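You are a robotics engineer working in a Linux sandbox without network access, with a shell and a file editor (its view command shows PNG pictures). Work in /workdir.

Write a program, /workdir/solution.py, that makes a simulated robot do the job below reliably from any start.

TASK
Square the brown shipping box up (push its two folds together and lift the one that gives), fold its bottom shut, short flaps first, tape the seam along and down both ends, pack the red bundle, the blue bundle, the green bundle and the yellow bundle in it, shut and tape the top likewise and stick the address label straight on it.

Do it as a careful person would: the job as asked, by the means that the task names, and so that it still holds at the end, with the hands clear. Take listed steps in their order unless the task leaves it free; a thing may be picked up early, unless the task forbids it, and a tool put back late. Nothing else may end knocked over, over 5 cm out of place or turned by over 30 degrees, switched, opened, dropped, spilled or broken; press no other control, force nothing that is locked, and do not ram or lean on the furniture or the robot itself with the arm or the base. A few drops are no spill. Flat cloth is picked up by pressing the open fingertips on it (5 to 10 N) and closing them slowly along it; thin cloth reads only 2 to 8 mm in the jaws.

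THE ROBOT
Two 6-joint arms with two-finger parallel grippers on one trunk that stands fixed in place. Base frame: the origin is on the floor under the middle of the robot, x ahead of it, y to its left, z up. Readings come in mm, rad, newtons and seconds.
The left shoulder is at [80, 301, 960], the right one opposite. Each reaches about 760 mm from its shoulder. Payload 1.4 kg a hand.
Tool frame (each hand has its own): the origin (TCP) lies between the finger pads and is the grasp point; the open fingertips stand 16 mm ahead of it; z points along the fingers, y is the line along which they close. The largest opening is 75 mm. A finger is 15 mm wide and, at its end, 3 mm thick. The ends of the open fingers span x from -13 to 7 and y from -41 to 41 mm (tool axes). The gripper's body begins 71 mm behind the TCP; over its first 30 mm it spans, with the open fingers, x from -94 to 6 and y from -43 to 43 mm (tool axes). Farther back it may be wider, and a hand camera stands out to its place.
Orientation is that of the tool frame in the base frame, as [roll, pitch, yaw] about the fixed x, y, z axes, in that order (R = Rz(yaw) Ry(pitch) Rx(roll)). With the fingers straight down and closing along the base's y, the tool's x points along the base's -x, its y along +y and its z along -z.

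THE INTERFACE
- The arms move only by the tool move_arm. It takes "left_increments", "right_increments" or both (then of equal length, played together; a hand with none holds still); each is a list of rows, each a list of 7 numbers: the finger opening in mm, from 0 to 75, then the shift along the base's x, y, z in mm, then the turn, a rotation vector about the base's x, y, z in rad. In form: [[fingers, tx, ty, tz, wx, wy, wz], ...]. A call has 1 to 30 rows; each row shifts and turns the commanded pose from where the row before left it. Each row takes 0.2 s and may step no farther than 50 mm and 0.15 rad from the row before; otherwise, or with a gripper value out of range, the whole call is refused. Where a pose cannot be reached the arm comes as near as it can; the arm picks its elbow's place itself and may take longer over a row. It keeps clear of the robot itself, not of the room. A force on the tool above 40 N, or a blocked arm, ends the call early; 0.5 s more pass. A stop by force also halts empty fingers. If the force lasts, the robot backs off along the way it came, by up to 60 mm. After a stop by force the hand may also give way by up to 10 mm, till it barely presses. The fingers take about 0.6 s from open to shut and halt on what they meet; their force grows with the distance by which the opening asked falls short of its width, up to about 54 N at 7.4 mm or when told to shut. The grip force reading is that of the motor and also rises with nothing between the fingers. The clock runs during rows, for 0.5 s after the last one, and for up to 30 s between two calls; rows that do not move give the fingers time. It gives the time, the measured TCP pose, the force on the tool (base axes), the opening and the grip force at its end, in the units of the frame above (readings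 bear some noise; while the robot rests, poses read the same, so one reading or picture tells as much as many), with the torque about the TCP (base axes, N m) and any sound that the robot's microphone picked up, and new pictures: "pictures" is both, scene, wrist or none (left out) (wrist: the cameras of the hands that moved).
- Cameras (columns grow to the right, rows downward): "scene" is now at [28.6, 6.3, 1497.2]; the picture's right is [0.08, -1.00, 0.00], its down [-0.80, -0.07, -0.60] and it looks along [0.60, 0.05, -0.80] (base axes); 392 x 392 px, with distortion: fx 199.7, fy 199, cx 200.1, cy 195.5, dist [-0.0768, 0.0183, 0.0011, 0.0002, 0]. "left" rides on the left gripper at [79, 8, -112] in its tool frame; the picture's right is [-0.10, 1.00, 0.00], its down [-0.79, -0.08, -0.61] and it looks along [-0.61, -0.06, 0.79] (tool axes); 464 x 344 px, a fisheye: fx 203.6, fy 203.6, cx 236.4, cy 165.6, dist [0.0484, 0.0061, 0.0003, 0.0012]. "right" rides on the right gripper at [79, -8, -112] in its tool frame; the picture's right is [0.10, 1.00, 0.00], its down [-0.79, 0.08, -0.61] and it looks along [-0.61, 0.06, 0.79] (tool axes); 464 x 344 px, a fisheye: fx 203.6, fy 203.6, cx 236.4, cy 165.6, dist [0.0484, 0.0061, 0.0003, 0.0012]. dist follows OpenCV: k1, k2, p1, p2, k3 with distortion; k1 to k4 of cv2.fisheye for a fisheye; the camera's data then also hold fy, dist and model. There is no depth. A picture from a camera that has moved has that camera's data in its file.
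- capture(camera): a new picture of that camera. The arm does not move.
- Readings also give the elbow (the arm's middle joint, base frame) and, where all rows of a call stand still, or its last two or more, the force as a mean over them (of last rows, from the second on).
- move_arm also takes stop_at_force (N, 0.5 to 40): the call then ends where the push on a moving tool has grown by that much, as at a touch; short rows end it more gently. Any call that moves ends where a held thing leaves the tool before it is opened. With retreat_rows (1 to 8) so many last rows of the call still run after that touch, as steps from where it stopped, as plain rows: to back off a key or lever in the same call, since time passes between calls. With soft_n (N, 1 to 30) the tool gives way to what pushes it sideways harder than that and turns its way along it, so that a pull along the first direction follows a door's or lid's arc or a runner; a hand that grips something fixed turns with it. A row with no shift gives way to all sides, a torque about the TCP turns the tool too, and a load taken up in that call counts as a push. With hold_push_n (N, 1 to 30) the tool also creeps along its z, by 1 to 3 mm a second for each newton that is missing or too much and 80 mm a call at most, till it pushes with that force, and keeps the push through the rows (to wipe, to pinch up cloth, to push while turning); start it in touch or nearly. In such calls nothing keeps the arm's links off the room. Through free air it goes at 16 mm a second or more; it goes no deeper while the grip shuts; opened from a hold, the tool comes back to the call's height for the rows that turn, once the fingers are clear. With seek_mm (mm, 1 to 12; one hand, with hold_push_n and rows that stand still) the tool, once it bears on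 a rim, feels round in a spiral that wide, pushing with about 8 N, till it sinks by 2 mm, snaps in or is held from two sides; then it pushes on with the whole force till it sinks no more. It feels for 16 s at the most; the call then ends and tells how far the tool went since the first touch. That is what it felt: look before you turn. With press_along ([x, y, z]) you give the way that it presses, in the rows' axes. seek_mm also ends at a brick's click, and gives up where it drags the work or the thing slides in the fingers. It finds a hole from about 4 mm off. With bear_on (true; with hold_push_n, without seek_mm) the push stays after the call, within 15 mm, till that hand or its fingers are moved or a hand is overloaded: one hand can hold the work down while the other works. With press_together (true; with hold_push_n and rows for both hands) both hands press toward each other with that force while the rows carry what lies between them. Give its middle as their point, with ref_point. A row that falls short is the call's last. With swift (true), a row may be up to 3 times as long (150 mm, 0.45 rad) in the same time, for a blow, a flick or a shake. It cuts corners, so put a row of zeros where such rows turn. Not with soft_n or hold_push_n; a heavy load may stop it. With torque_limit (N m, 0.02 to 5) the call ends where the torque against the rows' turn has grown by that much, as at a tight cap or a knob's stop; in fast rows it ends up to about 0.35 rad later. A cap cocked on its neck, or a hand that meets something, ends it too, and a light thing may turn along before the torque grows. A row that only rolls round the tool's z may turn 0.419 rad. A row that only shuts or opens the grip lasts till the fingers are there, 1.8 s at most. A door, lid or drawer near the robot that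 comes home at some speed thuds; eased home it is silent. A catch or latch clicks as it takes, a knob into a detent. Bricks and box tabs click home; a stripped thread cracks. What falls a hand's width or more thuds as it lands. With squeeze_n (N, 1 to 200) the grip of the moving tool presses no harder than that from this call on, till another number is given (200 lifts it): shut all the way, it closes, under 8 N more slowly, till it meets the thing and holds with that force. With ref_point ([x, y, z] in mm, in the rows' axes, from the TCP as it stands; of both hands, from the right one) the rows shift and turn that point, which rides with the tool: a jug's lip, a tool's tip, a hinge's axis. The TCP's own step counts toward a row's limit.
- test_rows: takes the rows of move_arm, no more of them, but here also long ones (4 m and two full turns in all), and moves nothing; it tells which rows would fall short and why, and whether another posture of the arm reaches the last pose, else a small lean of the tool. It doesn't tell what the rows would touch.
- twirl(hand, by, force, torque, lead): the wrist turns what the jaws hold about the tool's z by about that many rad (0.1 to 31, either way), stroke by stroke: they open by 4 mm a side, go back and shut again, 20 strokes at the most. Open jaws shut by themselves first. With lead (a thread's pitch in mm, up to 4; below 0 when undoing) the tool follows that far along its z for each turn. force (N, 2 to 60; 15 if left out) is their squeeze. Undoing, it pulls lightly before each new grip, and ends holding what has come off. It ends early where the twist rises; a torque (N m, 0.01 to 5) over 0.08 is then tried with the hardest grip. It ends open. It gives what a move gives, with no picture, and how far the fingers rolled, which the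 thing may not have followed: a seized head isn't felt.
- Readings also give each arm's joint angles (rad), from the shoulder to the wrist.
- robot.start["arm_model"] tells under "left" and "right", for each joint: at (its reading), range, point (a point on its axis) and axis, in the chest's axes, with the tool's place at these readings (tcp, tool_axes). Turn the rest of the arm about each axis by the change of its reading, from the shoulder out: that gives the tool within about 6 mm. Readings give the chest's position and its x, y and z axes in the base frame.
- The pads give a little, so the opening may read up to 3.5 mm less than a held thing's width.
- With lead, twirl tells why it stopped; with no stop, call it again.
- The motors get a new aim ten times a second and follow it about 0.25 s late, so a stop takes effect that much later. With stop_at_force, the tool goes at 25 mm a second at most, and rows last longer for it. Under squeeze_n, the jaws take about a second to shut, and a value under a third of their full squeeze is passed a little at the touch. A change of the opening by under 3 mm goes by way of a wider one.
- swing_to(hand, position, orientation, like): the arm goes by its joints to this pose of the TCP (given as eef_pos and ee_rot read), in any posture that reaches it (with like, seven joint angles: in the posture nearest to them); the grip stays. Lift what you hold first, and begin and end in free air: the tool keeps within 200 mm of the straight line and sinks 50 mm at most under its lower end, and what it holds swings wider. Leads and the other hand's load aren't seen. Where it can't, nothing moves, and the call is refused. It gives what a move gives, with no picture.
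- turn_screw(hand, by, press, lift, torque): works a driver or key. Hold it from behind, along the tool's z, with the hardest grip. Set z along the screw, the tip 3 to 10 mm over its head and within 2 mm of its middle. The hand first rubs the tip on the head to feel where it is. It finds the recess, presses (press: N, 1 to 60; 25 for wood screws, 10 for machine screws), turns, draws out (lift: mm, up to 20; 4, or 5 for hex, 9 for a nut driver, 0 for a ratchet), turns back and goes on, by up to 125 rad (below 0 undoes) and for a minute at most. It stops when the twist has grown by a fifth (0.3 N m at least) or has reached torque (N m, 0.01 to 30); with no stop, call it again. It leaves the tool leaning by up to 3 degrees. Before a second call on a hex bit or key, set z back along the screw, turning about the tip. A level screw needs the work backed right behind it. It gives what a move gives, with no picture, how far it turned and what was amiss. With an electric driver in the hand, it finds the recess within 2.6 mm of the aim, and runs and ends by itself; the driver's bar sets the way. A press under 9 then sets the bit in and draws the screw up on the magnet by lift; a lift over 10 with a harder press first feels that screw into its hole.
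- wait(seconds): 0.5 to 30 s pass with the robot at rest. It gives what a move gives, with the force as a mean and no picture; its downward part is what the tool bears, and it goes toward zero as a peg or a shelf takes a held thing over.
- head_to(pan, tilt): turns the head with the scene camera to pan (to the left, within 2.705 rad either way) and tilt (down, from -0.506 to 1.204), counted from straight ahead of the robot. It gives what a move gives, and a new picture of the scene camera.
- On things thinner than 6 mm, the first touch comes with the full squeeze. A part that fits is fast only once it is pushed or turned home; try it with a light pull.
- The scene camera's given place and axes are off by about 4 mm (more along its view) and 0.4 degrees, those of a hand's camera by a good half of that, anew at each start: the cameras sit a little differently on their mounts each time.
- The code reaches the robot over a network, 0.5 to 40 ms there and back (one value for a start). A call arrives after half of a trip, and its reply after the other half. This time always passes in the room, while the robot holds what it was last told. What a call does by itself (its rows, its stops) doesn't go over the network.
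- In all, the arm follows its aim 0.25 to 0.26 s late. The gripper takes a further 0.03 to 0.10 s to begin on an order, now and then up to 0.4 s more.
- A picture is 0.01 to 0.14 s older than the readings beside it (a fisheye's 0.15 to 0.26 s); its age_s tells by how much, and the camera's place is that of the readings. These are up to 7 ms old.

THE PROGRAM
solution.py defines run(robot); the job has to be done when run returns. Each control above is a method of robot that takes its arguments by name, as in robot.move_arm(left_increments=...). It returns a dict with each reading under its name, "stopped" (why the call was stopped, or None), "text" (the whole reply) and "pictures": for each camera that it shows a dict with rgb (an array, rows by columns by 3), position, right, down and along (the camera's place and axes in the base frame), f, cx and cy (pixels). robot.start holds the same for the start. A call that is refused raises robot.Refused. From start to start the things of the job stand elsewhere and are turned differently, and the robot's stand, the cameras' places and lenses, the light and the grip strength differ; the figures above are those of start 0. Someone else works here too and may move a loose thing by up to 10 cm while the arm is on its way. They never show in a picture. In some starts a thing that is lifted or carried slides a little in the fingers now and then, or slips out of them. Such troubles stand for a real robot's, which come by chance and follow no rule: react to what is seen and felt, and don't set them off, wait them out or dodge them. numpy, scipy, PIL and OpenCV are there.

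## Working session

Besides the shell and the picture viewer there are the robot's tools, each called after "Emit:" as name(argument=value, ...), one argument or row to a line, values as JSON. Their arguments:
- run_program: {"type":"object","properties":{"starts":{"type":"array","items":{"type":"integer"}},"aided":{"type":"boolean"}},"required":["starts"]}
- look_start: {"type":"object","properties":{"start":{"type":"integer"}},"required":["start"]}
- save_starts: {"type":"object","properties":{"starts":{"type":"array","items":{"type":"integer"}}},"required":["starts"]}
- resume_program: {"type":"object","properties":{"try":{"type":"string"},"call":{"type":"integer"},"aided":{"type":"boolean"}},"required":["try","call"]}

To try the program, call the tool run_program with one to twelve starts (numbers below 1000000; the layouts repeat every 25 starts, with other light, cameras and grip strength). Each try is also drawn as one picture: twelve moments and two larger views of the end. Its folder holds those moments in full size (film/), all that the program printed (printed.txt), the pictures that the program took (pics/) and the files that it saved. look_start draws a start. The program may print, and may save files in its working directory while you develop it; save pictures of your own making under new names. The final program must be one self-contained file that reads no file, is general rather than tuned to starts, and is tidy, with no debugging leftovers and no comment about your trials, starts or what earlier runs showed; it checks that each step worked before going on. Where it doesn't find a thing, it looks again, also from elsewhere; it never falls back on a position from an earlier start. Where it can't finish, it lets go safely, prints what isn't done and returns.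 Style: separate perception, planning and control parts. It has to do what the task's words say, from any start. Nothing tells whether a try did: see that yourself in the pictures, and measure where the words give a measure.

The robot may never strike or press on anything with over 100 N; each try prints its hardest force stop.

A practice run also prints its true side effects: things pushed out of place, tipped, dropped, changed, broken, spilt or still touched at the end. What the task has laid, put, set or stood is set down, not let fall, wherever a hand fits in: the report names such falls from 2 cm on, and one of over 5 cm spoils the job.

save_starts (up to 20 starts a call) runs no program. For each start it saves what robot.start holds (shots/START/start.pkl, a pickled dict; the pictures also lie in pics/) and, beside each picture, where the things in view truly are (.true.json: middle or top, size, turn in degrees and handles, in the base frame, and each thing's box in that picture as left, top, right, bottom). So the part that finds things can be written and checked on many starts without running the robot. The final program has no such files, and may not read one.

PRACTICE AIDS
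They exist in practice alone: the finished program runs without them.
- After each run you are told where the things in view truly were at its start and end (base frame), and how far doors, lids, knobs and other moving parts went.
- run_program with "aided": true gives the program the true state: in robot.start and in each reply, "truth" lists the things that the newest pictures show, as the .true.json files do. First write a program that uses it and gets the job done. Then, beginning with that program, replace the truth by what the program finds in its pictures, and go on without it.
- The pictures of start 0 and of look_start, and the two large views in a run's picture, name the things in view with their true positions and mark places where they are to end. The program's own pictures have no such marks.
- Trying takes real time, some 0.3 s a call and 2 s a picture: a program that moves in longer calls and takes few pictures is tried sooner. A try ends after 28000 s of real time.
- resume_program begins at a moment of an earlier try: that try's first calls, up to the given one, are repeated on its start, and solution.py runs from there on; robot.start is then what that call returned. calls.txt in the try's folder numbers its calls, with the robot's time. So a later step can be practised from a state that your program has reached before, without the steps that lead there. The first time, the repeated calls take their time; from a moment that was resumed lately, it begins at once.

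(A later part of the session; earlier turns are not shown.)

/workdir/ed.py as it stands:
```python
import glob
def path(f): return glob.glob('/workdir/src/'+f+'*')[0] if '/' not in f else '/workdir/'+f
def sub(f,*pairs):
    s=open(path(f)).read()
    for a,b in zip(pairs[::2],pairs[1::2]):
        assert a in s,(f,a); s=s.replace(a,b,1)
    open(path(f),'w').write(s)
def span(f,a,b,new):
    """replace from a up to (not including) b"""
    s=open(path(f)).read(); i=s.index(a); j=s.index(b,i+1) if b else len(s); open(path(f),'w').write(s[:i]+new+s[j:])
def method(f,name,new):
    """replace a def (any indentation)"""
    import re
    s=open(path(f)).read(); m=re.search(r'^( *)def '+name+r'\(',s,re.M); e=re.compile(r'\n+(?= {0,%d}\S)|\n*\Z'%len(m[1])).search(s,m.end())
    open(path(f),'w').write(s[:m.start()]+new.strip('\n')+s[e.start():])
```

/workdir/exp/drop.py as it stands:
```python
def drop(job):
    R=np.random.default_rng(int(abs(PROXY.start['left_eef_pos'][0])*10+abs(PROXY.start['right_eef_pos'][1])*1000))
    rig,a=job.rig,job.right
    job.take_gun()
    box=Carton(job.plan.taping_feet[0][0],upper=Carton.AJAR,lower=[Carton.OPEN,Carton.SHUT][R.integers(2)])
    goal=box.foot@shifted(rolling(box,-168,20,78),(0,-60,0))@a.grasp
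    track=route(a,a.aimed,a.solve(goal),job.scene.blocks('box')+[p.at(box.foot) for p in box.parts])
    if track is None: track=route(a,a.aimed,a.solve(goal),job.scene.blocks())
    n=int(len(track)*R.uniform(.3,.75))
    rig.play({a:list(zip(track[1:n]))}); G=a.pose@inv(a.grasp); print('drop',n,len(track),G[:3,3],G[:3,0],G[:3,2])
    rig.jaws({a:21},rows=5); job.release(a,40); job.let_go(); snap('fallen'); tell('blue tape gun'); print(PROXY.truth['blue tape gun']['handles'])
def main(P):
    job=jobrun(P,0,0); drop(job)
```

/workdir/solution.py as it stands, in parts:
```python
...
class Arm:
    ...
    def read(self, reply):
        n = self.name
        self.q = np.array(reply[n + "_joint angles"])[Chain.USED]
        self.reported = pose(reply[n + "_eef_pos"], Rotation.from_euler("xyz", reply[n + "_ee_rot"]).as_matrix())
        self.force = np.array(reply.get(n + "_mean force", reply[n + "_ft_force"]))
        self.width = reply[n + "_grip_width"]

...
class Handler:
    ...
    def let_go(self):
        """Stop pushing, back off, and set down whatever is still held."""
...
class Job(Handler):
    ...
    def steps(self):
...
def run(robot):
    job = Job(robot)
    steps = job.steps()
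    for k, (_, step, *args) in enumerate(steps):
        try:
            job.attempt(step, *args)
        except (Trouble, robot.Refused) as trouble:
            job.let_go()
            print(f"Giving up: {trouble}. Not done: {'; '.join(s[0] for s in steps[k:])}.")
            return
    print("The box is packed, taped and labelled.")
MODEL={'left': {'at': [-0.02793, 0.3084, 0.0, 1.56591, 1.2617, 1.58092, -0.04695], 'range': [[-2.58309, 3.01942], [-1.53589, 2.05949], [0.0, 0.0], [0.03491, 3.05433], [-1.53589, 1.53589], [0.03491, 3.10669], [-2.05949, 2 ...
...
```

```bash
cd /workdir && cat src/e1_box.py src/e2_top.py
```

```text
# ============================================================================
# Planning: squaring and turning the box
# ============================================================================
FOLD_STOP = placed((-20, 207, -1), rx(-40) @ DOWN, TIP)     # the shut left hand at the flat box's left fold
FOLD_FINGER = vec(0, -OPEN / 2, 16)                         # the right hand's fingertip behind the right fold


def fold_lift(shear, up=0.0):
    """The open right hand astride the right fold, in the flat box's frame, when the box is raised to that shear."""
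    c, s = math.cos(rad(shear)), math.sin(rad(shear))
    point = (np.interp(shear, (30, 90), (-20, -8)), -35 - 170 * c - 4 * s,
             up + 170 * s - np.interp(shear, (14, 40), (5, 13)))
    return placed(point, ry(-np.interp(shear, (30, 90), (0, 30))) @ rx(13) @ DOWN, FOLD_FINGER)


def lifting(flat, shear, newtons=0.0, down=0.0, up=0.0):
    """The right hand's pose and push at the fold of a box that lay flat there."""
    return flat.foot @ fold_lift(shear, up), flat.foot[:3, :3] @ (0, newtons, -down)


def bracing(flat, newtons):
    """The left hand's pose and push against it."""
    return flat.foot @ FOLD_STOP, flat.foot[:3, :3] @ (0, -newtons, -3 - newtons / 20)


class BoxPlanner(TablePlanner):
    """Adds what is done to the box as a whole."""

    def squaring(self):
        box = self.scene.box
        flat = inv(box.foot) @ box.raised(Carton.FLAT).foot
        return Plan([Touch(self.left, flat @ shifted(FOLD_STOP, EY * 10), SHUT, (0, 5, 60)),
                     Touch(self.right, flat @ shifted(fold_lift(box.shear), EY * -10), OPEN, (0, 0, 70))])

    def squaring_place(self):
        """Where the flat box is best squared up."""
        now, fixed = self.scene.box.foot, self.scene.only(*self.FIXED)
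        nearest = max(440, self.scene.places["table"][0, 3] + 100)
        options = []
        for x, y, yaw in product((0, 20, 40), range(-80, 101, 20), (0, 8)):
            foot = pose((nearest + x, y, TABLE), rz(yaw))
            room = clearance(apply(np.array(between(now, foot, 6)), footprint(FLAT_BOX.parts)), 0, fixed)
            if room[1:].min() > min(room[0] - 1, 10):
                options.append((foot, 0.02 * gap(now, foot)[0] + 0.03 * (x + abs(y + 20)) + 0.3 * yaw, [
                    Sweep(self.left, [foot @ FOLD_STOP], SHUT, fixed),
                    Sweep(self.right, [foot @ fold_lift(a) for a in (2, 30, 60, 90, 115, 138)], OPEN, fixed)]))
        return choose(options, "square the box up")

    @property
    def folding_place(self):
        return pose((max(self.station[0], 458), -5, TABLE), rz(-78))

    def work_zone(self):
        """The part of the table that the box and the hands need once it is square."""
        return [Drum(self.station, (350, 350, 200)), Block(self.station + (20, 0, 0), (180, 480, 200)),
                Block(self.folding_place, (265, 195, 200))]

    def squaring_zone(self, foot):
        flat = [Block(frame, (290, 425, 200)) for frame in between(self.scene.box.foot, foot, 5)[1:]]
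        hands = [Block(foot @ pose((-15, 265, 0)), (220, 120, 200)), Block(foot @ pose((0, -235, 0)), (180, 60, 200))]
        return flat + hands + self.turning_zone(foot @ FLAT_BOX.raised(90).foot)

    @staticmethod
    def turning_zone(foot):
        return [Block(foot @ pose((-20, 0, 0)), (115, 630, 200))]

    def slide(self, foot):
        """Both hands press on the flat box and draw it to a place."""
        now = self.scene.box.foot
        way = between(now, foot, 5)

        def options(arm):
            for x, y, pitch, turn in product((0, -35), (110, 150), (20, 28, GRIPPING), (0, -25 * arm.side)):
                point = (x, y * arm.side, 11 - 3 * arm.side * y / 205)
                touch = Touch(arm, placed(point, rz(turn) @ ry(-pitch) @ DOWN, NAIL), 40)
                poses = [touch.at(now, 1), *(touch.at(frame) for frame in way), touch.at(foot, 1)]
                yield touch, 0.05 * (pitch + abs(x)), self.sweeps(arm, poses, touch.width, "box")

        return Plan([choose(options(arm), "slide the flat box") for arm in (self.left, self.right)], way[1:])

    def feet(self, yaw, aside=0.0, ahead=0.0):
        """Places at and about the station, with their costs."""
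        return [(pose(self.station + (x + ahead, y + aside, 0), rz(yaw)), 0.2 * math.hypot(x, y))
                for x, y in ((0, 0), (-20, 0), (20, 0), (0, -30), (0, 30))]

    def turn(self, angle, feet):
        for _, plan in sorted(self.turns(self.scene.box, angle, feet), key=lambda o: -o[0]):
            return plan
        raise NoRoom("there is no room or reach to turn the box")

    def turning_feet(self, ends):
        """Where the box could stand for a quarter turn."""
        return [(foot, cost) for foot, cost in self.feet(0) + self.feet(0, aside=70)
                if any(self.turns(self.scene.box.changed(foot=foot), 90, ends))]

    def turns(self, box, angle, feet):
        """Ways (merit, plan) to squeeze the box, tip it away from the robot by the angle, and set it on a foot.

        The hands take it near the side that goes up, so that it hangs right even if it pivots on the fingertips.
        """
        depth, half, _ = np.abs(box.stance) @ (box.LENGTH, box.WIDTH, box.HEIGHT - box.CARD) / 2
        middle = apply(box.middle, EZ * 13.5 * ((box.lower == box.SHUT) * 2.3 - (box.upper == box.SHUT)))
        if angle:
            middle -= (min(60, depth - 15), 0, 4)
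        shares = np.linspace(0, 1, 7)
        for (foot, cost), pivot in product(feet, (0, 10, 20) if angle else [0]):
            boxes = [box.changed(foot=blend(box.foot, foot, s), stance=ry(angle * s) @ box.stance) for s in shares]
            resting = [b.foot @ b.middle @ inv(box.middle) @ placed(middle, ry(-pivot * s), middle)
                       for b, s in zip(boxes, shares)]
            way = [box.foot, *(shifted(frame, EZ * 14 * (angle > 0)) for frame in resting), resting[-1]]
            best = [best_few(self.squeezes(arm, middle + EY * half * arm.side, way, angle), 1)
                    for arm in (self.left, self.right)]
            room = clearance(apply(np.array(way[2:]), footprint(box.parts)), 0, self.scene.blocks("box", "table")).min()
            if all(best) and room > 3:
                (a, left), (b, right) = best[0][0], best[1][0]
                yield min(a, b, room) - cost - pivot / 2, Plan([left, right], way[1:], boxes[-1].settled())

    def squeezes(self, arm, point, way, angle):
        manners = [(pitch, -EX, NAIL, abs(pitch - 23)) for pitch in (10, 15, 19, 23, 27, 33, 42, 55)]
        if not angle:
            manners += [(pitch, EX, KNUCKLE, 0) for pitch in (30, 45, 60, 75, 90)]
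        for slant, (pitch, camera, edge, cost) in product((20, 27, GRIPPING, 44)[:3 if angle else 4], manners):
            fingers = (math.sin(rad(slant)), -arm.side * math.cos(rad(slant)), 0)
            axes = ry(pitch) @ rx(3 * arm.side * (angle > 0)) @ aim(fingers, camera)
            touch = Touch(arm, placed(point, axes, edge), 20 if angle else 66, (0, 30 * arm.side, 0))
            poses = [touch.at(way[0], 1), *(touch.at(frame) for frame in way), touch.at(way[-1], 1)]
            yield touch, 0.1 * (abs(slant - 31) + (cost if angle else 90 - pitch)) + 12 * (slant > GRIPPING), [
                *self.sweeps(arm, poses, touch.width, "box"),
                Sweep(arm, poses[1:2], touch.width, self.scene.only("box"), allow=ROOMY)]


# ============================================================================
# Planning: flaps, tape, packing and the label
# ============================================================================
def folding(box, k, turn, angle):
    """Shut fingers on the outside of flap k, in the frame of the box's foot. On the short flaps they face each other."""
    pitch = np.interp(angle, (0, 90, 135, 150), (60, 42, 25, 19)) if k < 2 else np.interp(angle, (0, 90), (60, 50))
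    axes = box.HINGES[k][:3, :3] @ rz(180 + turn) @ ry(-pitch) @ DOWN
    point = apply(box.flap(k, angle), (2, (-28, 28, 0, 0)[k], 66))
    return placed(point, axes, (np.interp(angle, (30, 50), (-13, 6)), 0, 16))


def straddling(box, pitch, angle):
    """The open left hand: its right fingertip is on the left long flap, the other comes down beside the wall."""
    return placed(apply(box.flap(2, angle), (2, 0, 61)), rx(-25) @ ry(-pitch) @ DOWN, RIGHT_NAIL)


def pinching(box, k, aside, turn, pitch, angle):
    """The jaws on flap k, that far along it from its middle."""
    return box.flap(k, angle) @ pose((0, aside, 61), rz(turn) @ ry(-pitch) @ DOWN)


def rolling(box, along_seam, height, tilt):
    """The tape gun, with its roller that far toward the robot from the lid's middle, and that high over it."""
    return placed(apply(box.lid, (-along_seam, 0, height)), ry(tilt) @ rx(90), ROLLER)


def label_grasp(camera, turn, pitch=0.0):
    """The right hand's jaws over and under the label's near end, in the label's frame. Camera is 1 (left) or -1."""
    corner, aside = (KNUCKLE, -10 * camera) if camera * turn >= 0 else (NAIL, 10 * camera)
    return placed((-36, aside - 0.3 * turn, 0), ry(pitch) @ rz(turn) @ aim(EX, camera * EY), corner)


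def laying(box, side, slope, height):
    """The label's frame, when its near end is that high over the lid and its far end dips to its place."""
    ahead = 102 - math.sqrt(102 ** 2 - min(height, 55) ** 2)
    return box.foot @ placed(apply(box.lid, (ahead - 45, side, height)), ry(slope), -45 * EX)


def slipping_off(T):
    """The way by which the hand at T draws its lower finger from under the label, and leaves."""
    back = -unit(T[:3, 2] * (1, 1, 0))
    return [shifted(T, 48 * back), shifted(T, 56 * back + (0, -15, 30))]


class Planner(BoxPlanner):
    SLOTS = ((42, 12, 0), (-30, -5, 0), (42, 12, 1), (-30, -5, 1))      # a bundle's y in the box, its tilt, its layer

    def flaps(self, jobs):
        """Hands fold flaps in: {arm: (flap, start angle, end angle)}. The result is each one's pose for an angle."""
        box = self.scene.box

        def options(arm, k, start, end):
            if k == 2:
                width, manners = OPEN, [(partial(straddling, box, pitch), pitch - 30) for pitch in (12, 20, 30, 40)]
            else:
                width, manners = SHUT, [(partial(folding, box, k, turn * arm.side), turn - 15 * (k > 1))
                                        for turn in (0, 15, 28, 38)]
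            for posing, odd in manners:
                touch = Touch(arm, posing(start), width, box.flap(k, start)[:3, 0] * 25)
                poses = [box.foot @ posing(angle) for angle in np.linspace(start, end, 6)]
                yield (touch, k, posing), 0.2 * abs(odd), self.sweeps(arm, [touch.at(box.foot, 1), *poses], width, "box")

        chosen = [choose(options(arm, *job), "fold the flaps") for arm, job in jobs.items()]
        return Plan([touch for touch, *_ in chosen], result={touch.arm: manner for touch, *manner in chosen})

    def swing(self, foot, bends):
        """The left hand pinches a flap and swings the box by it. With bends, it first bends the left long flap to one."""
        box, options = self.scene.box, []
        grips = [(2, 103, -90, pitch, 34, 1.5 * abs(pitch - 66)) for pitch in (66, 56, 74) if box.upper[1]]
        if not (bends and grips):
            grips += [(k, aside, turn, pitch, 70, 0.2 * pitch + 0.1 * abs(aside) + 3 * k)
                      for k, aside, turn, pitch in product([2] if bends else range(4), (0, 45, -45), (90, -90), (0, 15, 30))
                      if not box.upper[k] and (k > 1 or not aside)]
        for (k, *manner, width, cost), (back, up) in product(grips, ((55, 0), (15, 48))):
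            start, posing = box.upper[k], partial(pinching, box, k, *manner)
            touch = Touch(self.left, posing(start), width, EZ * (up + 15 * (width > 50)) - back * posing(start)[:3, 2])
            for held in bends or [start]:
                after = box.bent(k, max(0.56 * held, start)).changed(foot=foot)
                way = [*(box.foot @ posing(angle) for angle in np.linspace(start, held, 5)),
                       *(frame @ posing(np.clip(held, 0, 51)) for frame in between(box.foot, foot, 6)),
                       foot @ posing(after.upper[k])]
                way.append(way[-1] @ inv(touch.local) @ touch.at(pose(), 1))
                options.append((Plan([touch], way, after), cost + 0.15 * up - 4 * abs(held - start),
                                self.sweeps(self.left, [touch.at(box.foot, 1), *way], width, "box")))
        return choose(options, "turn the box by a flap")

    @cached_property
    def taping_feet(self):
        """At the station, or so far to its left that the gun finds room beside the box."""
        for farthest, aside, yaw in ((455, -5, -27), (447, 25, -25), (440, 50, -24)):
            feet = self.feet(yaw, aside, min(0, farthest - self.station[0]))
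            if len(self.free_places("gun", [Block(feet[0][0], (270, 200, 400))], True, ("box", *BUNDLES))) > 8:
                break
        return feet

    def can_tape(self):
        farthest = self.scene.box.foot @ rolling(self.scene.box, -175, 10, 87) @ self.TAPING_GRASP
        return Sweep(self.right, [farthest], OPEN).reach() > 5

    def hold(self, beside=False):
        """The left hand holds both long flaps down at their near end, or just the box, beside the seam."""
        box, options = self.scene.box, []
        ways = product((0, -30), [68], (-70, -58, -45), (55, 62)) if beside else product([-78], [0], (-25, -15), (42, 50))
        for x, y, turn, pitch in ways:
            local = box.lid @ placed((x, y, 0), rz(turn) @ ry(-pitch) @ DOWN, NAIL)
            touch = Touch(self.left, local, *((45, (0, 0, 30)) if beside else (OPEN, (0, 0, 70))))
            options.append((Plan([touch]), 0.1 * (turn + pitch - x),
                            self.sweeps(self.left, touch.way_in(box.foot), touch.width, "box")))
        return choose(options, "hold the box")

    def parting(self):
        """From the foot of the tape's near end, the gun draws away till the tape parts."""
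        box, arm, options = self.scene.box, self.right, []
        for far, aside, tilt in product((175, 200, 225), (-135, -105), (55, 70, 85)):
            guns = [rolling(box, 160, -58, 42), shifted(rolling(box, far, -40, tilt), EY * aside)]
            way = between(*(box.foot @ gun @ arm.grasp for gun in guns), 4)
            if math.hypot(far - 124, aside) > 135:
                options.append((way, 0.05 * tilt, [Sweep(arm, way, arm.width, self.scene.blocks("table"), None, allow=8)]))
        return best_few(options, 1, -np.inf)[0][1]

    def lowering(self, grasp):
        """Options for taking the next bundle down into the box: tool poses in the frame of the box's foot.

        The bundles go to the far end, so that the near short flap can be creased down past them.
        """
        y, tilt, layer = self.SLOTS[len(self.scene.packed)]
        foot, inside = self.scene.box.foot, self.scene.only("box", *self.scene.packed)
        for pitch, lean in product((0, -8), (0, 12, 22)):
            axes = rx(tilt) @ ry(-pitch) @ rz(0 if grasp[0, 0] < 0 else 180)
            height = 8 + 34 * layer - (PARTS["red"][0].corners() @ axes[2]).min()
            down = pose((34, y, height), axes) @ grasp
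            top = pose(down[:3, 3] + (0, -0.4 * y, 200 - 34 * layer), ry(-lean) @ down[:3, :3])
            way = between(top, shifted(down, EZ * 15), 5) + [shifted(down, EX * (6 + 14 * layer))]
            poses = [foot @ T for T in way]
            yield way, 0.1 * lean - 0.4 * pitch, [
                Sweep(self.left, poses, 50, inside, allow=12),
                Sweep(self.left, poses[:-1], 45, inside, [PARTS["red"][0].at(inv(grasp))], allow=10)]

    def take_for_packing(self, name):
        return choose(((Plan([touch]), cost - merit, sweeps) for merit, touch in self.grasps(name, (18, 24), (4,))
                       for _, cost, sweeps in self.lowering(touch.local)), f"pack the {NAMES[name]}")

    @property
    def packing_place(self):
        return pose((max(425, self.scene.places["table"][0, 3] + 105), 90, TABLE), rz(-25))

    def peering(self):
        """The left hand over the open box, with its camera looking in."""
        return self.scene.box.foot @ pose((-10, 0, 235), ry(-22) @ DOWN)

    def gun_returns(self, home):
        return [(nudged(home, x, y, 0), 0.3 * math.hypot(x, y)) for x, y in product((-18, 0, 18), (-22, 0, 22))
                if self.room_at(footprint(PARTS["gun"]), [nudged(home, x, y, 0)], self.scene.blocks("gun", "table")) > 6]

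    def peeling(self, manner, without):
        """Options for taking the label. The steeper the hand, the wider it opens to get a finger under it."""
        feeder = self.scene.frame("feeder")
        for pitch in (15, 22, 28, 35, 42):
            local = label_grasp(*manner, pitch)
            touch = Touch(self.right, local, 22 + 0.65 * pitch, -34 * local[:3, 2])
            poses = touch.way_in(feeder)
            yield touch, 0.5 * (pitch - 15), [
                *self.sweeps(self.right, poses + [shifted(poses[-1], EZ * 110)], touch.width, "feeder", *without),
                Sweep(self.right, poses, touch.width, self.scene.only("feeder")[:1], allow=4, gain=5)]

    def peelings(self, *without):
        """The handiest ways to take the label, were these things gone: (merit, plan). The result is the grasp."""
        for camera, turns in ((1, (20, 30, 38, 45)), (1, (10, 0, -15)), (-1, (0, -12, -25, -35, -45))):
            ways = [(merit - 0.2 * abs(turn - 32), Plan([touch], result=label_grasp(camera, turn)))
                    for turn in turns for merit, touch in best_few(self.peeling((camera, turn), without), 1, 3 + 4 * len(without))]
            if ways:
                return ways
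        return []

    def sticking(self, box, grasp):
        """Options for laying the label: its side of the seam, its slope, and the turn of the hand that presses it."""
        for side, slope, turn in product((-40, 42), (19, 26, 33), (-65, -90, -115)):
            poses = [laying(box, side, slope, h) @ grasp for h in (110, 50, 15)]
            poses += slipping_off(poses[-1])
            presses = [self.smoothing(x, y, turn).at(box.foot, off)
                       for x, y, off in ((30, side, 0), (30, side + 120, 2), (-32, side, 0))]
            low = Sweep(self.right, poses[2:], 8, [part.at(box.foot) for part in box.parts], gain=4)
            pressing = Sweep(self.left, presses, 24, self.scene.only(*self.FIXED))
            yield (side, slope, turn), 0.5 * (slope - 19) - 0.1 * turn, [
                *self.sweeps(self.right, poses, 8, "box", "gun"), low, pressing, Meeting(low, pressing)]

    def label_plans(self, box, peelings):
        """Those of the peelings after which the label can be laid on this box, the best first."""
        plans = [(a + b, plan) for a, plan in peelings for b, _ in best_few(self.sticking(box, plan.result), 1, 6)]
        return [plan for _, plan in sorted(plans, key=lambda p: -p[0])]

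    def take_label(self):
        for plan in self.label_plans(self.scene.box, self.peelings()):
            return plan
        raise NoRoom("there is no room or reach to take the label and lay it on the box")

    def label_feet(self):
        """Where the box could stand for labelling and, at a high cost, on its way there."""
        peelings = self.peelings("gun", "box")
        return [(foot, cost + 0.4 * abs(yaw) + 80 * (not self.label_plans(self.scene.box.changed(foot=foot), peelings)))
                for yaw in (0, 12, 24, 36) for foot, cost in self.feet(yaw, aside=70)[:3]]

    def smoothing(self, x, y, turn):
        """The left hand's fingertips on the lid."""
        return Touch(self.left, self.scene.box.lid @ placed((x, y, 0), rz(turn) @ ry(-GRIPPING) @ DOWN, NAIL), 24, (0, 0, 30))
```

```bash
cd /workdir && cat > tmp/e.py <<'E'
exec(open('/workdir/ed.py').read())
sub('g1','''        except (Trouble, robot.Refused) as trouble:
            job.let_go()
            print(f"Giving up: {trouble}. Not done: {'; '.join(s[0] for s in steps[k:])}.")
            return
''','''        except Exception as trouble:        # whatever it is, the hands must not stay on the work
            print(f"Giving up: {trouble}. Not done: {'; '.join(s[0] for s in steps[k:])}.")
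            job.let_go()
            return
''')
E
python3 tmp/e.py; cat src/*.py > solution.py; python3 -c "import solution"
```

```text
(no output)
```

Emit:
run_program(
  starts=[88,89,100,101,102,103,104,105,106,107,108,109],
)

```text
start 88: the program ran to its end; ended at 1019 s after 637 calls; force stops 0; side effects: none; picture: runs/066_start88/film.png
truly, at the start (base frame, mm): red bundle middle [352.0, 441.0, 757.0], turned -106.0 degrees; brown shipping box inside top [433.0, 191.0, 828.0], turned -86.0 degrees; blue bundle middle [434.0, 594.0, 757.0], turned 23.0 degrees; green bundle middle [673.0, 406.0, 757.0], turned -27.0 degrees; yellow bundle middle [629.0, 528.0, 757.0], turned 4.0 degrees; address label middle [398.0, -340.0, 815.0], turned -84.0 degrees; brown shipping box back bottom flap middle [397.0, 17.0, 752.0], turned to 0.0 degrees (shut 90.0, open 0.0); brown shipping box back wall middle [490.0, 24.0, 752.0], turned to 178.0 degrees (shut 90.0, open 0.0); brown shipping box front bottom flap middle [384.0, 187.0, 742.0], turned to 0.0 degrees (shut 90.0, open 0.0); blue tape gun middle [462.0, -167.0, 769.0], turned -6.0 degrees; brown shipping box left bottom flap middle [385.0, 222.0, 749.0], turned to 0.0 degrees (shut 90.0, open 0.0); brown shipping box left wall middle [475.0, 229.0, 749.0], turned to 2.0 degrees (shut 90.0, open 0.0); brown shipping box back top flap middle [584.0, 31.0, 752.0], turned to 0.0 degrees (shut 90.0, open 0.0); label feeder middle [424.0, -337.0, 777.0], turned -84.0 degrees; brown shipping box left top flap middle [565.0, 236.0, 749.0], turned to 0.0 degrees (shut 90.0, open 0.0)
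truly, at the end (base frame, mm): brown shipping box middle [443.0, 6.0, 792.0], turned 179.0 degrees; red bundle middle [480.0, 136.0, 764.0], turned 180.0 degrees; brown shipping box inside top [444.0, 92.0, 748.0], turned 179.0 degrees; blue bundle middle [487.0, 64.0, 764.0], turned 1.0 degrees; green bundle middle [491.0, 135.0, 798.0], turned -1.0 degrees; yellow bundle middle [493.0, 63.0, 798.0], turned 2.0 degrees; address label middle [441.0, 54.0, 846.0], turned -88.0 degrees; label feeder middle [423.0, -337.0, 777.0], turned -84.0 degrees
truly, parts that move: brown shipping box back bottom flap turns from 90 (shut) to 0 (open) degrees: 0 at the start, -0.2 to 90.3 on the way, 90 at the end; brown shipping box back wall turns from 90 (shut) to 0 (open) degrees: 178 at the start, 45 to 178 on the way, 92.2 at the end; brown shipping box front bottom flap turns from 90 (shut) to 0 (open) degrees: 0 at the start, -2 to 90.3 on the way, 90 at the end; brown shipping box left bottom flap turns from 90 (shut) to 0 (open) degrees: 0 at the start, 0 to 152.4 on the way, 89.7 at the end; brown shipping box left wall turns from 90 (shut) to 0 (open) degrees: 2 at the start, 2 to 135 on the way, 87.8 at the end; brown shipping box back top flap turns from 90 (shut) to 0 (open) degrees: 0 at the start, -9.8 to 90.3 on the way, 90 at the end; brown shipping box left top flap turns from 90 (shut) to 0 (open) degrees: 0 at the start, 0 to 105.2 on the way, 89.7 at the end; brown shipping box front top flap turns from 90 (shut) to 0 (open) degrees: 0 at the start, -1.2 to 90.3 on the way, 89.6 at the end
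Trying again: the robot stopped a move (stopped in row 4 (left hand): the held thing left the tool; the commanded pose is now the measured one).
The box is packed, taped and labelled.

start 89: the program ran to its end; ended at 981 s after 601 calls; force stops 0; side effects: none; picture: runs/066_start89/film.png
truly, at the start (base frame, mm): red bundle middle [392.0, 443.0, 757.0], turned -12.0 degrees; brown shipping box inside top [471.0, 186.0, 828.0], turned -73.0 degrees; blue bundle middle [421.0, 597.0, 757.0], turned 101.0 degrees; green bundle middle [558.0, 465.0, 757.0], turned 7.0 degrees; yellow bundle middle [558.0, 618.0, 757.0], turned 168.0 degrees; address label middle [535.0, -362.0, 815.0], turned -70.0 degrees; brown shipping box back bottom flap middle [473.0, 9.0, 752.0], turned to 0.0 degrees (shut 90.0, open 0.0); brown shipping box front bottom flap middle [424.0, 172.0, 742.0], turned to 0.0 degrees (shut 90.0, open 0.0); brown shipping box left bottom flap middle [417.0, 206.0, 749.0], turned to 0.0 degrees (shut 90.0, open 0.0); brown shipping box back wall middle [563.0, 36.0, 752.0], turned to 178.0 degrees (shut 90.0, open 0.0); brown shipping box left wall middle [503.0, 233.0, 749.0], turned to 2.0 degrees (shut 90.0, open 0.0); blue tape gun middle [523.0, -163.0, 769.0], turned 5.0 degrees; brown shipping box back top flap middle [653.0, 64.0, 752.0], turned to 0.0 degrees (shut 90.0, open 0.0); brown shipping box left top flap middle [589.0, 259.0, 749.0], turned to 0.0 degrees (shut 90.0, open 0.0)
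truly, at the end (base frame, mm): brown shipping box middle [443.0, 2.0, 792.0], turned 178.0 degrees; red bundle middle [485.0, 135.0, 764.0], turned 0.0 degrees; brown shipping box inside top [445.0, 89.0, 748.0], turned 178.0 degrees; blue bundle middle [490.0, 65.0, 764.0], turned 1.0 degrees; green bundle middle [492.0, 135.0, 798.0], turned 0.0 degrees; yellow bundle middle [494.0, 63.0, 798.0], turned -179.0 degrees; address label middle [444.0, 50.0, 845.0], turned -90.0 degrees
truly, parts that move: brown shipping box back bottom flap turns from 90 (shut) to 0 (open) degrees: 0 at the start, -1.3 to 90.3 on the way, 90 at the end; brown shipping box front bottom flap turns from 90 (shut) to 0 (open) degrees: 0 at the start, -1.5 to 90.3 on the way, 90 at the end; brown shipping box left bottom flap turns from 90 (shut) to 0 (open) degrees: 0 at the start, 0 to 151.4 on the way, 89.7 at the end; brown shipping box back wall turns from 90 (shut) to 0 (open) degrees: 178 at the start, 45 to 178 on the way, 92.2 at the end; brown shipping box left wall turns from 90 (shut) to 0 (open) degrees: 2 at the start, 2 to 135 on the way, 87.8 at the end; brown shipping box back top flap turns from 90 (shut) to 0 (open) degrees: 0 at the start, -10 to 90.3 on the way, 90 at the end; brown shipping box left top flap turns from 90 (shut) to 0 (open) degrees: 0 at the start, -2.7 to 105.2 on the way, 89.7 at the end; brown shipping box front top flap turns from 90 (shut) to 0 (open) degrees: 0 at the start, -0.7 to 90.3 on the way, 89.8 at the end
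The box is packed, taped and labelled.

start 100: the program ran to its end; ended at 1075 s after 657 calls; force stops 0; side effects: none; picture: runs/066_start100/film.png
truly, at the start (base frame, mm): red bundle middle [515.0, 282.0, 757.0], turned -23.0 degrees; brown shipping box inside top [465.0, 60.0, 828.0], turned -90.0 degrees; blue bundle middle [388.0, 471.0, 757.0], turned 88.0 degrees; green bundle middle [700.0, 240.0, 757.0], turned 84.0 degrees; yellow bundle middle [550.0, 419.0, 757.0], turned -30.0 degrees; address label middle [569.0, -488.0, 815.0], turned -80.0 degrees; brown shipping box back bottom flap middle [416.0, -110.0, 752.0], turned to 0.0 degrees (shut 90.0, open 0.0); brown shipping box front bottom flap middle [416.0, 60.0, 742.0], turned to 0.0 degrees (shut 90.0, open 0.0); brown shipping box left bottom flap middle [420.0, 95.0, 749.0], turned to 0.0 degrees (shut 90.0, open 0.0); brown shipping box back wall middle [510.0, -110.0, 752.0], turned to 178.0 degrees (shut 90.0, open 0.0); brown shipping box left wall middle [510.0, 95.0, 749.0], turned to 2.0 degrees (shut 90.0, open 0.0); brown shipping box back top flap middle [604.0, -110.0, 752.0], turned to 0.0 degrees (shut 90.0, open 0.0); brown shipping box left top flap middle [600.0, 95.0, 749.0], turned to 0.0 degrees (shut 90.0, open 0.0); blue tape gun middle [536.0, -290.0, 769.0], turned -5.0 degrees
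truly, at the end (base frame, mm): brown shipping box middle [443.0, 9.0, 792.0], turned 180.0 degrees; red bundle middle [482.0, 140.0, 764.0], turned 0.0 degrees; brown shipping box inside top [443.0, 95.0, 748.0], turned 180.0 degrees; blue bundle middle [486.0, 69.0, 764.0], turned 3.0 degrees; green bundle middle [490.0, 137.0, 798.0], turned 3.0 degrees; yellow bundle middle [492.0, 67.0, 798.0], turned 0.0 degrees; address label middle [439.0, 59.0, 845.0], turned -89.0 degrees
truly, parts that move: brown shipping box back bottom flap turns from 90 (shut) to 0 (open) degrees: 0 at the start, -0.1 to 90.3 on the way, 90 at the end; brown shipping box front bottom flap turns from 90 (shut) to 0 (open) degrees: 0 at the start, 0 to 90.3 on the way, 90 at the end; brown shipping box left bottom flap turns from 90 (shut) to 0 (open) degrees: 0 at the start, 0 to 152.7 on the way, 89.7 at the end; brown shipping box back wall turns from 90 (shut) to 0 (open) degrees: 178 at the start, 45 to 178 on the way, 92.2 at the end; brown shipping box left wall turns from 90 (shut) to 0 (open) degrees: 2 at the start, 2 to 135 on the way, 87.8 at the end; brown shipping box back top flap turns from 90 (shut) to 0 (open) degrees: 0 at the start, -9.8 to 90.3 on the way, 90 at the end; brown shipping box left top flap turns from 90 (shut) to 0 (open) degrees: 0 at the start, -1.7 to 105.2 on the way, 89.7 at the end; brown shipping box front top flap turns from 90 (shut) to 0 (open) degrees: 0 at the start, -1.4 to 90.3 on the way, 89.7 at the end
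Trying again: the robot stopped a move (stopped in row 8 (left hand): the held thing left the tool; the commanded pose is now the measured one).
The box is packed, taped and labelled.

start 101: the program ran to its end; ended at 427 s after 300 calls; force stops 0; side effects: ct gun on the floor; picture: runs/066_start101/film.png
truly, at the start (base frame, mm): red bundle middle [452.0, 400.0, 757.0], turned 2.0 degrees; brown shipping box inside top [454.0, 226.0, 828.0], turned -91.0 degrees; blue bundle middle [502.0, 543.0, 757.0], turned 126.0 degrees; green bundle middle [739.0, 366.0, 757.0], turned -144.0 degrees; yellow bundle middle [625.0, 480.0, 757.0], turned 85.0 degrees; address label middle [511.0, -349.0, 815.0], turned -108.0 degrees; brown shipping box back bottom flap middle [402.0, 57.0, 752.0], turned to 0.0 degrees (shut 90.0, open 0.0); brown shipping box left bottom flap middle [409.0, 262.0, 749.0], turned to 0.0 degrees (shut 90.0, open 0.0); brown shipping box front bottom flap middle [404.0, 227.0, 742.0], turned to 0.0 degrees (shut 90.0, open 0.0); brown shipping box left wall middle [499.0, 260.0, 749.0], turned to 2.0 degrees (shut 90.0, open 0.0); brown shipping box back wall middle [496.0, 55.0, 752.0], turned to 178.0 degrees (shut 90.0, open 0.0); brown shipping box left top flap middle [589.0, 259.0, 749.0], turned to 0.0 degrees (shut 90.0, open 0.0); brown shipping box back top flap middle [590.0, 54.0, 752.0], turned to 0.0 degrees (shut 90.0, open 0.0); blue tape gun middle [565.0, -145.0, 769.0], turned -6.0 degrees
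truly, at the end (base frame, mm): brown shipping box middle [404.0, -13.0, 876.0], turned -25.0 degrees; red bundle middle [435.0, 455.0, 757.0], turned -8.0 degrees; blue bundle middle [502.0, 543.0, 757.0], turned 126.0 degrees; green bundle middle [739.0, 366.0, 757.0], turned -144.0 degrees; yellow bundle middle [625.0, 480.0, 757.0], turned 85.0 degrees; address label middle [511.0, -349.0, 815.0], turned -108.0 degrees
truly, parts that move: brown shipping box back bottom flap turns from 90 (shut) to 0 (open) degrees: 0 at the start, 0 to 90.3 on the way, 53 at the end; brown shipping box left bottom flap turns from 90 (shut) to 0 (open) degrees: 0 at the start, 0 to 154 on the way, 90.8 at the end; brown shipping box front bottom flap turns from 90 (shut) to 0 (open) degrees: 0 at the start, 0 to 90.3 on the way, 51.8 at the end; brown shipping box left wall turns from 90 (shut) to 0 (open) degrees: 2 at the start, 2 to 135 on the way, 87.7 at the end; brown shipping box back wall turns from 90 (shut) to 0 (open) degrees: 178 at the start, 45 to 178 on the way, 92.3 at the end; brown shipping box left top flap turns from 90 (shut) to 0 (open) degrees: 0 at the start, 0 to 0.5 on the way, 0.5 at the end; brown shipping box back top flap turns from 90 (shut) to 0 (open) degrees: 0 at the start, -0.7 to 1.4 on the way, -0.7 at the end; brown shipping box front top flap turns from 90 (shut) to 0 (open) degrees: 0 at the start, 0 to 2 on the way, 2 at the end
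Trying again: the robot stopped a move (stopped in row 9 (right hand): the held thing left the tool; the commanded pose is now the measured one).
Trying again: the tape gun isn't to be seen.
Trying again: the tape gun isn't to be seen.
Giving up: the tape gun isn't to be seen. Not done: taping the bottom; turning the box over; packing the red bundle; packing the blue bundle; packing the green bundle; packing the yellow bundle; folding the top shut; taping the top; sticking the label on; putting the tape gun back.

start 102: the program ran to its end; ended at 1065 s after 637 calls; force stops 0; side effects: none; picture: runs/066_start102/film.png
truly, at the start (base frame, mm): red bundle middle [523.0, 386.0, 757.0], turned -17.0 degrees; brown shipping box inside top [391.0, 93.0, 828.0], turned -97.0 degrees; blue bundle middle [322.0, 364.0, 757.0], turned 124.0 degrees; green bundle middle [534.0, 267.0, 757.0], turned 179.0 degrees; yellow bundle middle [424.0, 489.0, 757.0], turned 170.0 degrees; address label middle [500.0, -427.0, 815.0], turned -103.0 degrees; brown shipping box back bottom flap middle [322.0, -70.0, 752.0], turned to 0.0 degrees (shut 90.0, open 0.0); brown shipping box back wall middle [416.0, -81.0, 752.0], turned to 178.0 degrees (shut 90.0, open 0.0); brown shipping box front bottom flap middle [342.0, 98.0, 742.0], turned to 0.0 degrees (shut 90.0, open 0.0); brown shipping box left bottom flap middle [350.0, 133.0, 749.0], turned to 0.0 degrees (shut 90.0, open 0.0); brown shipping box left wall middle [439.0, 123.0, 749.0], turned to 2.0 degrees (shut 90.0, open 0.0); brown shipping box back top flap middle [509.0, -92.0, 752.0], turned to 0.0 degrees (shut 90.0, open 0.0); brown shipping box front top flap middle [528.0,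 77.0, 742.0], turned to 0.0 degrees (shut 90.0, open 0.0); brown shipping box left top flap middle [528.0, 112.0, 749.0], turned to 0.0 degrees (shut 90.0, open 0.0); blue tape gun middle [436.0, -279.0, 769.0], turned -1.0 degrees
truly, at the end (base frame, mm): brown shipping box middle [436.0, 7.0, 792.0], turned 179.0 degrees; red bundle middle [480.0, 138.0, 764.0], turned 0.0 degrees; brown shipping box inside top [437.0, 93.0, 748.0], turned 179.0 degrees; blue bundle middle [473.0, 66.0, 764.0], turned 180.0 degrees; green bundle middle [484.0, 140.0, 798.0], turned -179.0 degrees; yellow bundle middle [485.0, 62.0, 798.0], turned -180.0 degrees; address label middle [439.0, 51.0, 846.0], turned -89.0 degrees; label feeder middle [525.0, -433.0, 777.0], turned -103.0 degrees; blue tape gun middle [432.0, -276.0, 769.0], turned 0.0 degrees
truly, parts that move: brown shipping box back bottom flap turns from 90 (shut) to 0 (open) degrees: 0 at the start, 0 to 90.3 on the way, 90 at the end; brown shipping box back wall turns from 90 (shut) to 0 (open) degrees: 178 at the start, 45 to 178 on the way, 92.2 at the end; brown shipping box front bottom flap turns from 90 (shut) to 0 (open) degrees: 0 at the start, 0 to 90.3 on the way, 90 at the end; brown shipping box left bottom flap turns from 90 (shut) to 0 (open) degrees: 0 at the start, 0 to 150.9 on the way, 89.7 at the end; brown shipping box left wall turns from 90 (shut) to 0 (open) degrees: 2 at the start, 2 to 135 on the way, 87.8 at the end; brown shipping box back top flap turns from 90 (shut) to 0 (open) degrees: 0 at the start, -10.1 to 90.3 on the way, 90 at the end; brown shipping box front top flap turns from 90 (shut) to 0 (open) degrees: 0 at the start, -1.5 to 90.3 on the way, 89.7 at the end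; brown shipping box left top flap turns from 90 (shut) to 0 (open) degrees: 0 at the start, -2 to 105.2 on the way, 89.7 at the end
The box is packed, taped and labelled.

start 103: the program ran to its end; ended at 1039 s after 628 calls; force stops 0; side effects: none; picture: runs/066_start103/film.png
truly, at the start (base frame, mm): red bundle middle [430.0, 460.0, 757.0], turned -5.0 degrees; brown shipping box inside top [406.0, 252.0, 828.0], turned -81.0 degrees; blue bundle middle [467.0, 596.0, 757.0], turned -151.0 degrees; green bundle middle [678.0, 374.0, 757.0], turned -30.0 degrees; yellow bundle middle [655.0, 596.0, 757.0], turned 137.0 degrees; address label middle [406.0, -342.0, 815.0], turned -115.0 degrees; brown shipping box back bottom flap middle [384.0, 77.0, 752.0], turned to 0.0 degrees (shut 90.0, open 0.0); brown shipping box back wall middle [477.0, 92.0, 752.0], turned to 178.0 degrees (shut 90.0, open 0.0); brown shipping box front bottom flap middle [357.0, 244.0, 742.0], turned to 0.0 degrees (shut 90.0, open 0.0); brown shipping box left bottom flap middle [355.0, 280.0, 749.0], turned to 0.0 degrees (shut 90.0, open 0.0); blue tape gun middle [524.0, -123.0, 769.0], turned 8.0 degrees; brown shipping box back top flap middle [569.0, 107.0, 752.0], turned to 0.0 degrees (shut 90.0, open 0.0); brown shipping box left wall middle [444.0, 294.0, 749.0], turned to 2.0 degrees (shut 90.0, open 0.0); brown shipping box left top flap middle [533.0, 308.0, 749.0], turned to 0.0 degrees (shut 90.0, open 0.0)
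truly, at the end (base frame, mm): brown shipping box middle [441.0, 5.0, 792.0], turned 180.0 degrees; red bundle middle [484.0, 137.0, 764.0], turned 0.0 degrees; brown shipping box inside top [441.0, 91.0, 748.0], turned 180.0 degrees; blue bundle middle [488.0, 64.0, 764.0], turned -177.0 degrees; green bundle middle [488.0, 136.0, 798.0], turned 3.0 degrees; yellow bundle middle [490.0, 65.0, 798.0], turned -179.0 degrees; address label middle [443.0, 47.0, 845.0], turned -93.0 degrees; label feeder middle [430.0, -353.0, 777.0], turned -115.0 degrees
truly, parts that move: brown shipping box back bottom flap turns from 90 (shut) to 0 (open) degrees: 0 at the start, -1 to 90.3 on the way, 90 at the end; brown shipping box back wall turns from 90 (shut) to 0 (open) degrees: 178 at the start, 45 to 178 on the way, 92.2 at the end; brown shipping box front bottom flap turns from 90 (shut) to 0 (open) degrees: 0 at the start, -1.3 to 90.3 on the way, 90 at the end; brown shipping box left bottom flap turns from 90 (shut) to 0 (open) degrees: 0 at the start, 0 to 154 on the way, 89.7 at the end; brown shipping box back top flap turns from 90 (shut) to 0 (open) degrees: 0 at the start, -10.3 to 90.3 on the way, 90 at the end; brown shipping box left wall turns from 90 (shut) to 0 (open) degrees: 2 at the start, 2 to 135 on the way, 87.8 at the end; brown shipping box left top flap turns from 90 (shut) to 0 (open) degrees: 0 at the start, 0 to 105.2 on the way, 89.7 at the end; brown shipping box front top flap turns from 90 (shut) to 0 (open) degrees: 0 at the start, -0.9 to 90.3 on the way, 89.7 at the end
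The box is packed, taped and labelled.

start 104: the program ran to its end; ended at 174 s after 125 calls; force stops 2, the hardest at 40 N; side effects: none; picture: runs/066_start104/film.png
truly, at the start (base frame, mm): red bundle middle [454.0, 350.0, 757.0], turned 14.0 degrees; brown shipping box inside top [445.0, 159.0, 828.0], turned -88.0 degrees; blue bundle middle [510.0, 534.0, 757.0], turned 108.0 degrees; green bundle middle [744.0, 361.0, 757.0], turned 179.0 degrees; yellow bundle middle [689.0, 492.0, 757.0], turned -36.0 degrees; address label middle [548.0, -399.0, 815.0], turned -100.0 degrees; brown shipping box back bottom flap middle [403.0, -13.0, 752.0], turned to 0.0 degrees (shut 90.0, open 0.0); brown shipping box front bottom flap middle [396.0, 157.0, 742.0], turned to 0.0 degrees (shut 90.0, open 0.0); brown shipping box left bottom flap middle [398.0, 192.0, 749.0], turned to 0.0 degrees (shut 90.0, open 0.0); brown shipping box back wall middle [496.0, -9.0, 752.0], turned to 178.0 degrees (shut 90.0, open 0.0); brown shipping box left wall middle [488.0, 195.0, 749.0], turned to 2.0 degrees (shut 90.0, open 0.0); brown shipping box back top flap middle [590.0, -6.0, 752.0], turned to 0.0 degrees (shut 90.0, open 0.0); brown shipping box left top flap middle [578.0, 199.0, 749.0], turned to 0.0 degrees (shut 90.0, open 0.0); blue tape gun middle [571.0, -214.0, 769.0], turned -1.0 degrees
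truly, at the end (base frame, mm): brown shipping box middle [473.0, 49.0, 742.0], turned -79.0 degrees; red bundle middle [567.0, 396.0, 757.0], turned -20.0 degrees; brown shipping box inside top [430.0, 41.0, 828.0], turned -79.0 degrees; blue bundle middle [510.0, 534.0, 757.0], turned 108.0 degrees; green bundle middle [744.0, 361.0, 757.0], turned 179.0 degrees; yellow bundle middle [689.0, 492.0, 757.0], turned -36.0 degrees; address label middle [548.0, -399.0, 815.0], turned -100.0 degrees; blue tape gun middle [388.0, -534.0, 769.0], turned 22.0 degrees
truly, parts that move: brown shipping box back bottom flap turns from 90 (shut) to 0 (open) degrees: 0 at the start, 0 to 0.1 on the way, 0.1 at the end; brown shipping box front bottom flap turns from 90 (shut) to 0 (open) degrees: 0 at the start, 0 to 0.1 on the way, 0.1 at the end; brown shipping box left bottom flap turns from 90 (shut) to 0 (open) degrees: 0 at the start, 0 to 0 on the way, -0 at the end; brown shipping box back wall turns from 90 (shut) to 0 (open) degrees: 178 at the start, 79.6 to 178 on the way, 81.5 at the end; brown shipping box left wall turns from 90 (shut) to 0 (open) degrees: 2 at the start, 2 to 100.4 on the way, 98.5 at the end; brown shipping box back top flap turns from 90 (shut) to 0 (open) degrees: 0 at the start, 0 to 0.1 on the way, 0.1 at the end; brown shipping box left top flap turns from 90 (shut) to 0 (open) degrees: 0 at the start, -0.4 to 1.3 on the way, 1.3 at the end; brown shipping box front top flap turns from 90 (shut) to 0 (open) degrees: 0 at the start, 0 to 0 on the way, 0 at the end
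Trying again: the robot stopped a move (stopped in row 1 (right hand): the force on the tool passed its limit at 40 N (the readings are from after the stop); the commanded pose is now the measured one).
Trying again: the robot stopped a move (stopped in row 2 (left hand): the force on the tool passed its limit at 40 N (the readings are from after the stop); the commanded pose is now the measured one).
Trying again: the right arm can't reach [ 533. -221.  835.].
Giving up: the right arm can't reach [ 535. -219.  835.]. Not done: squaring the box up; standing the box bottom up; folding the bottom shut; taping the bottom; turning the box over; packing the red bundle; packing the blue bundle; packing the green bundle; packing the yellow bundle; folding the top shut; taping the top; sticking the label on; putting the tape gun back.

start 105: the program ran to its end; ended at 1073 s after 648 calls; force stops 0; side effects: none; picture: runs/066_start105/film.png
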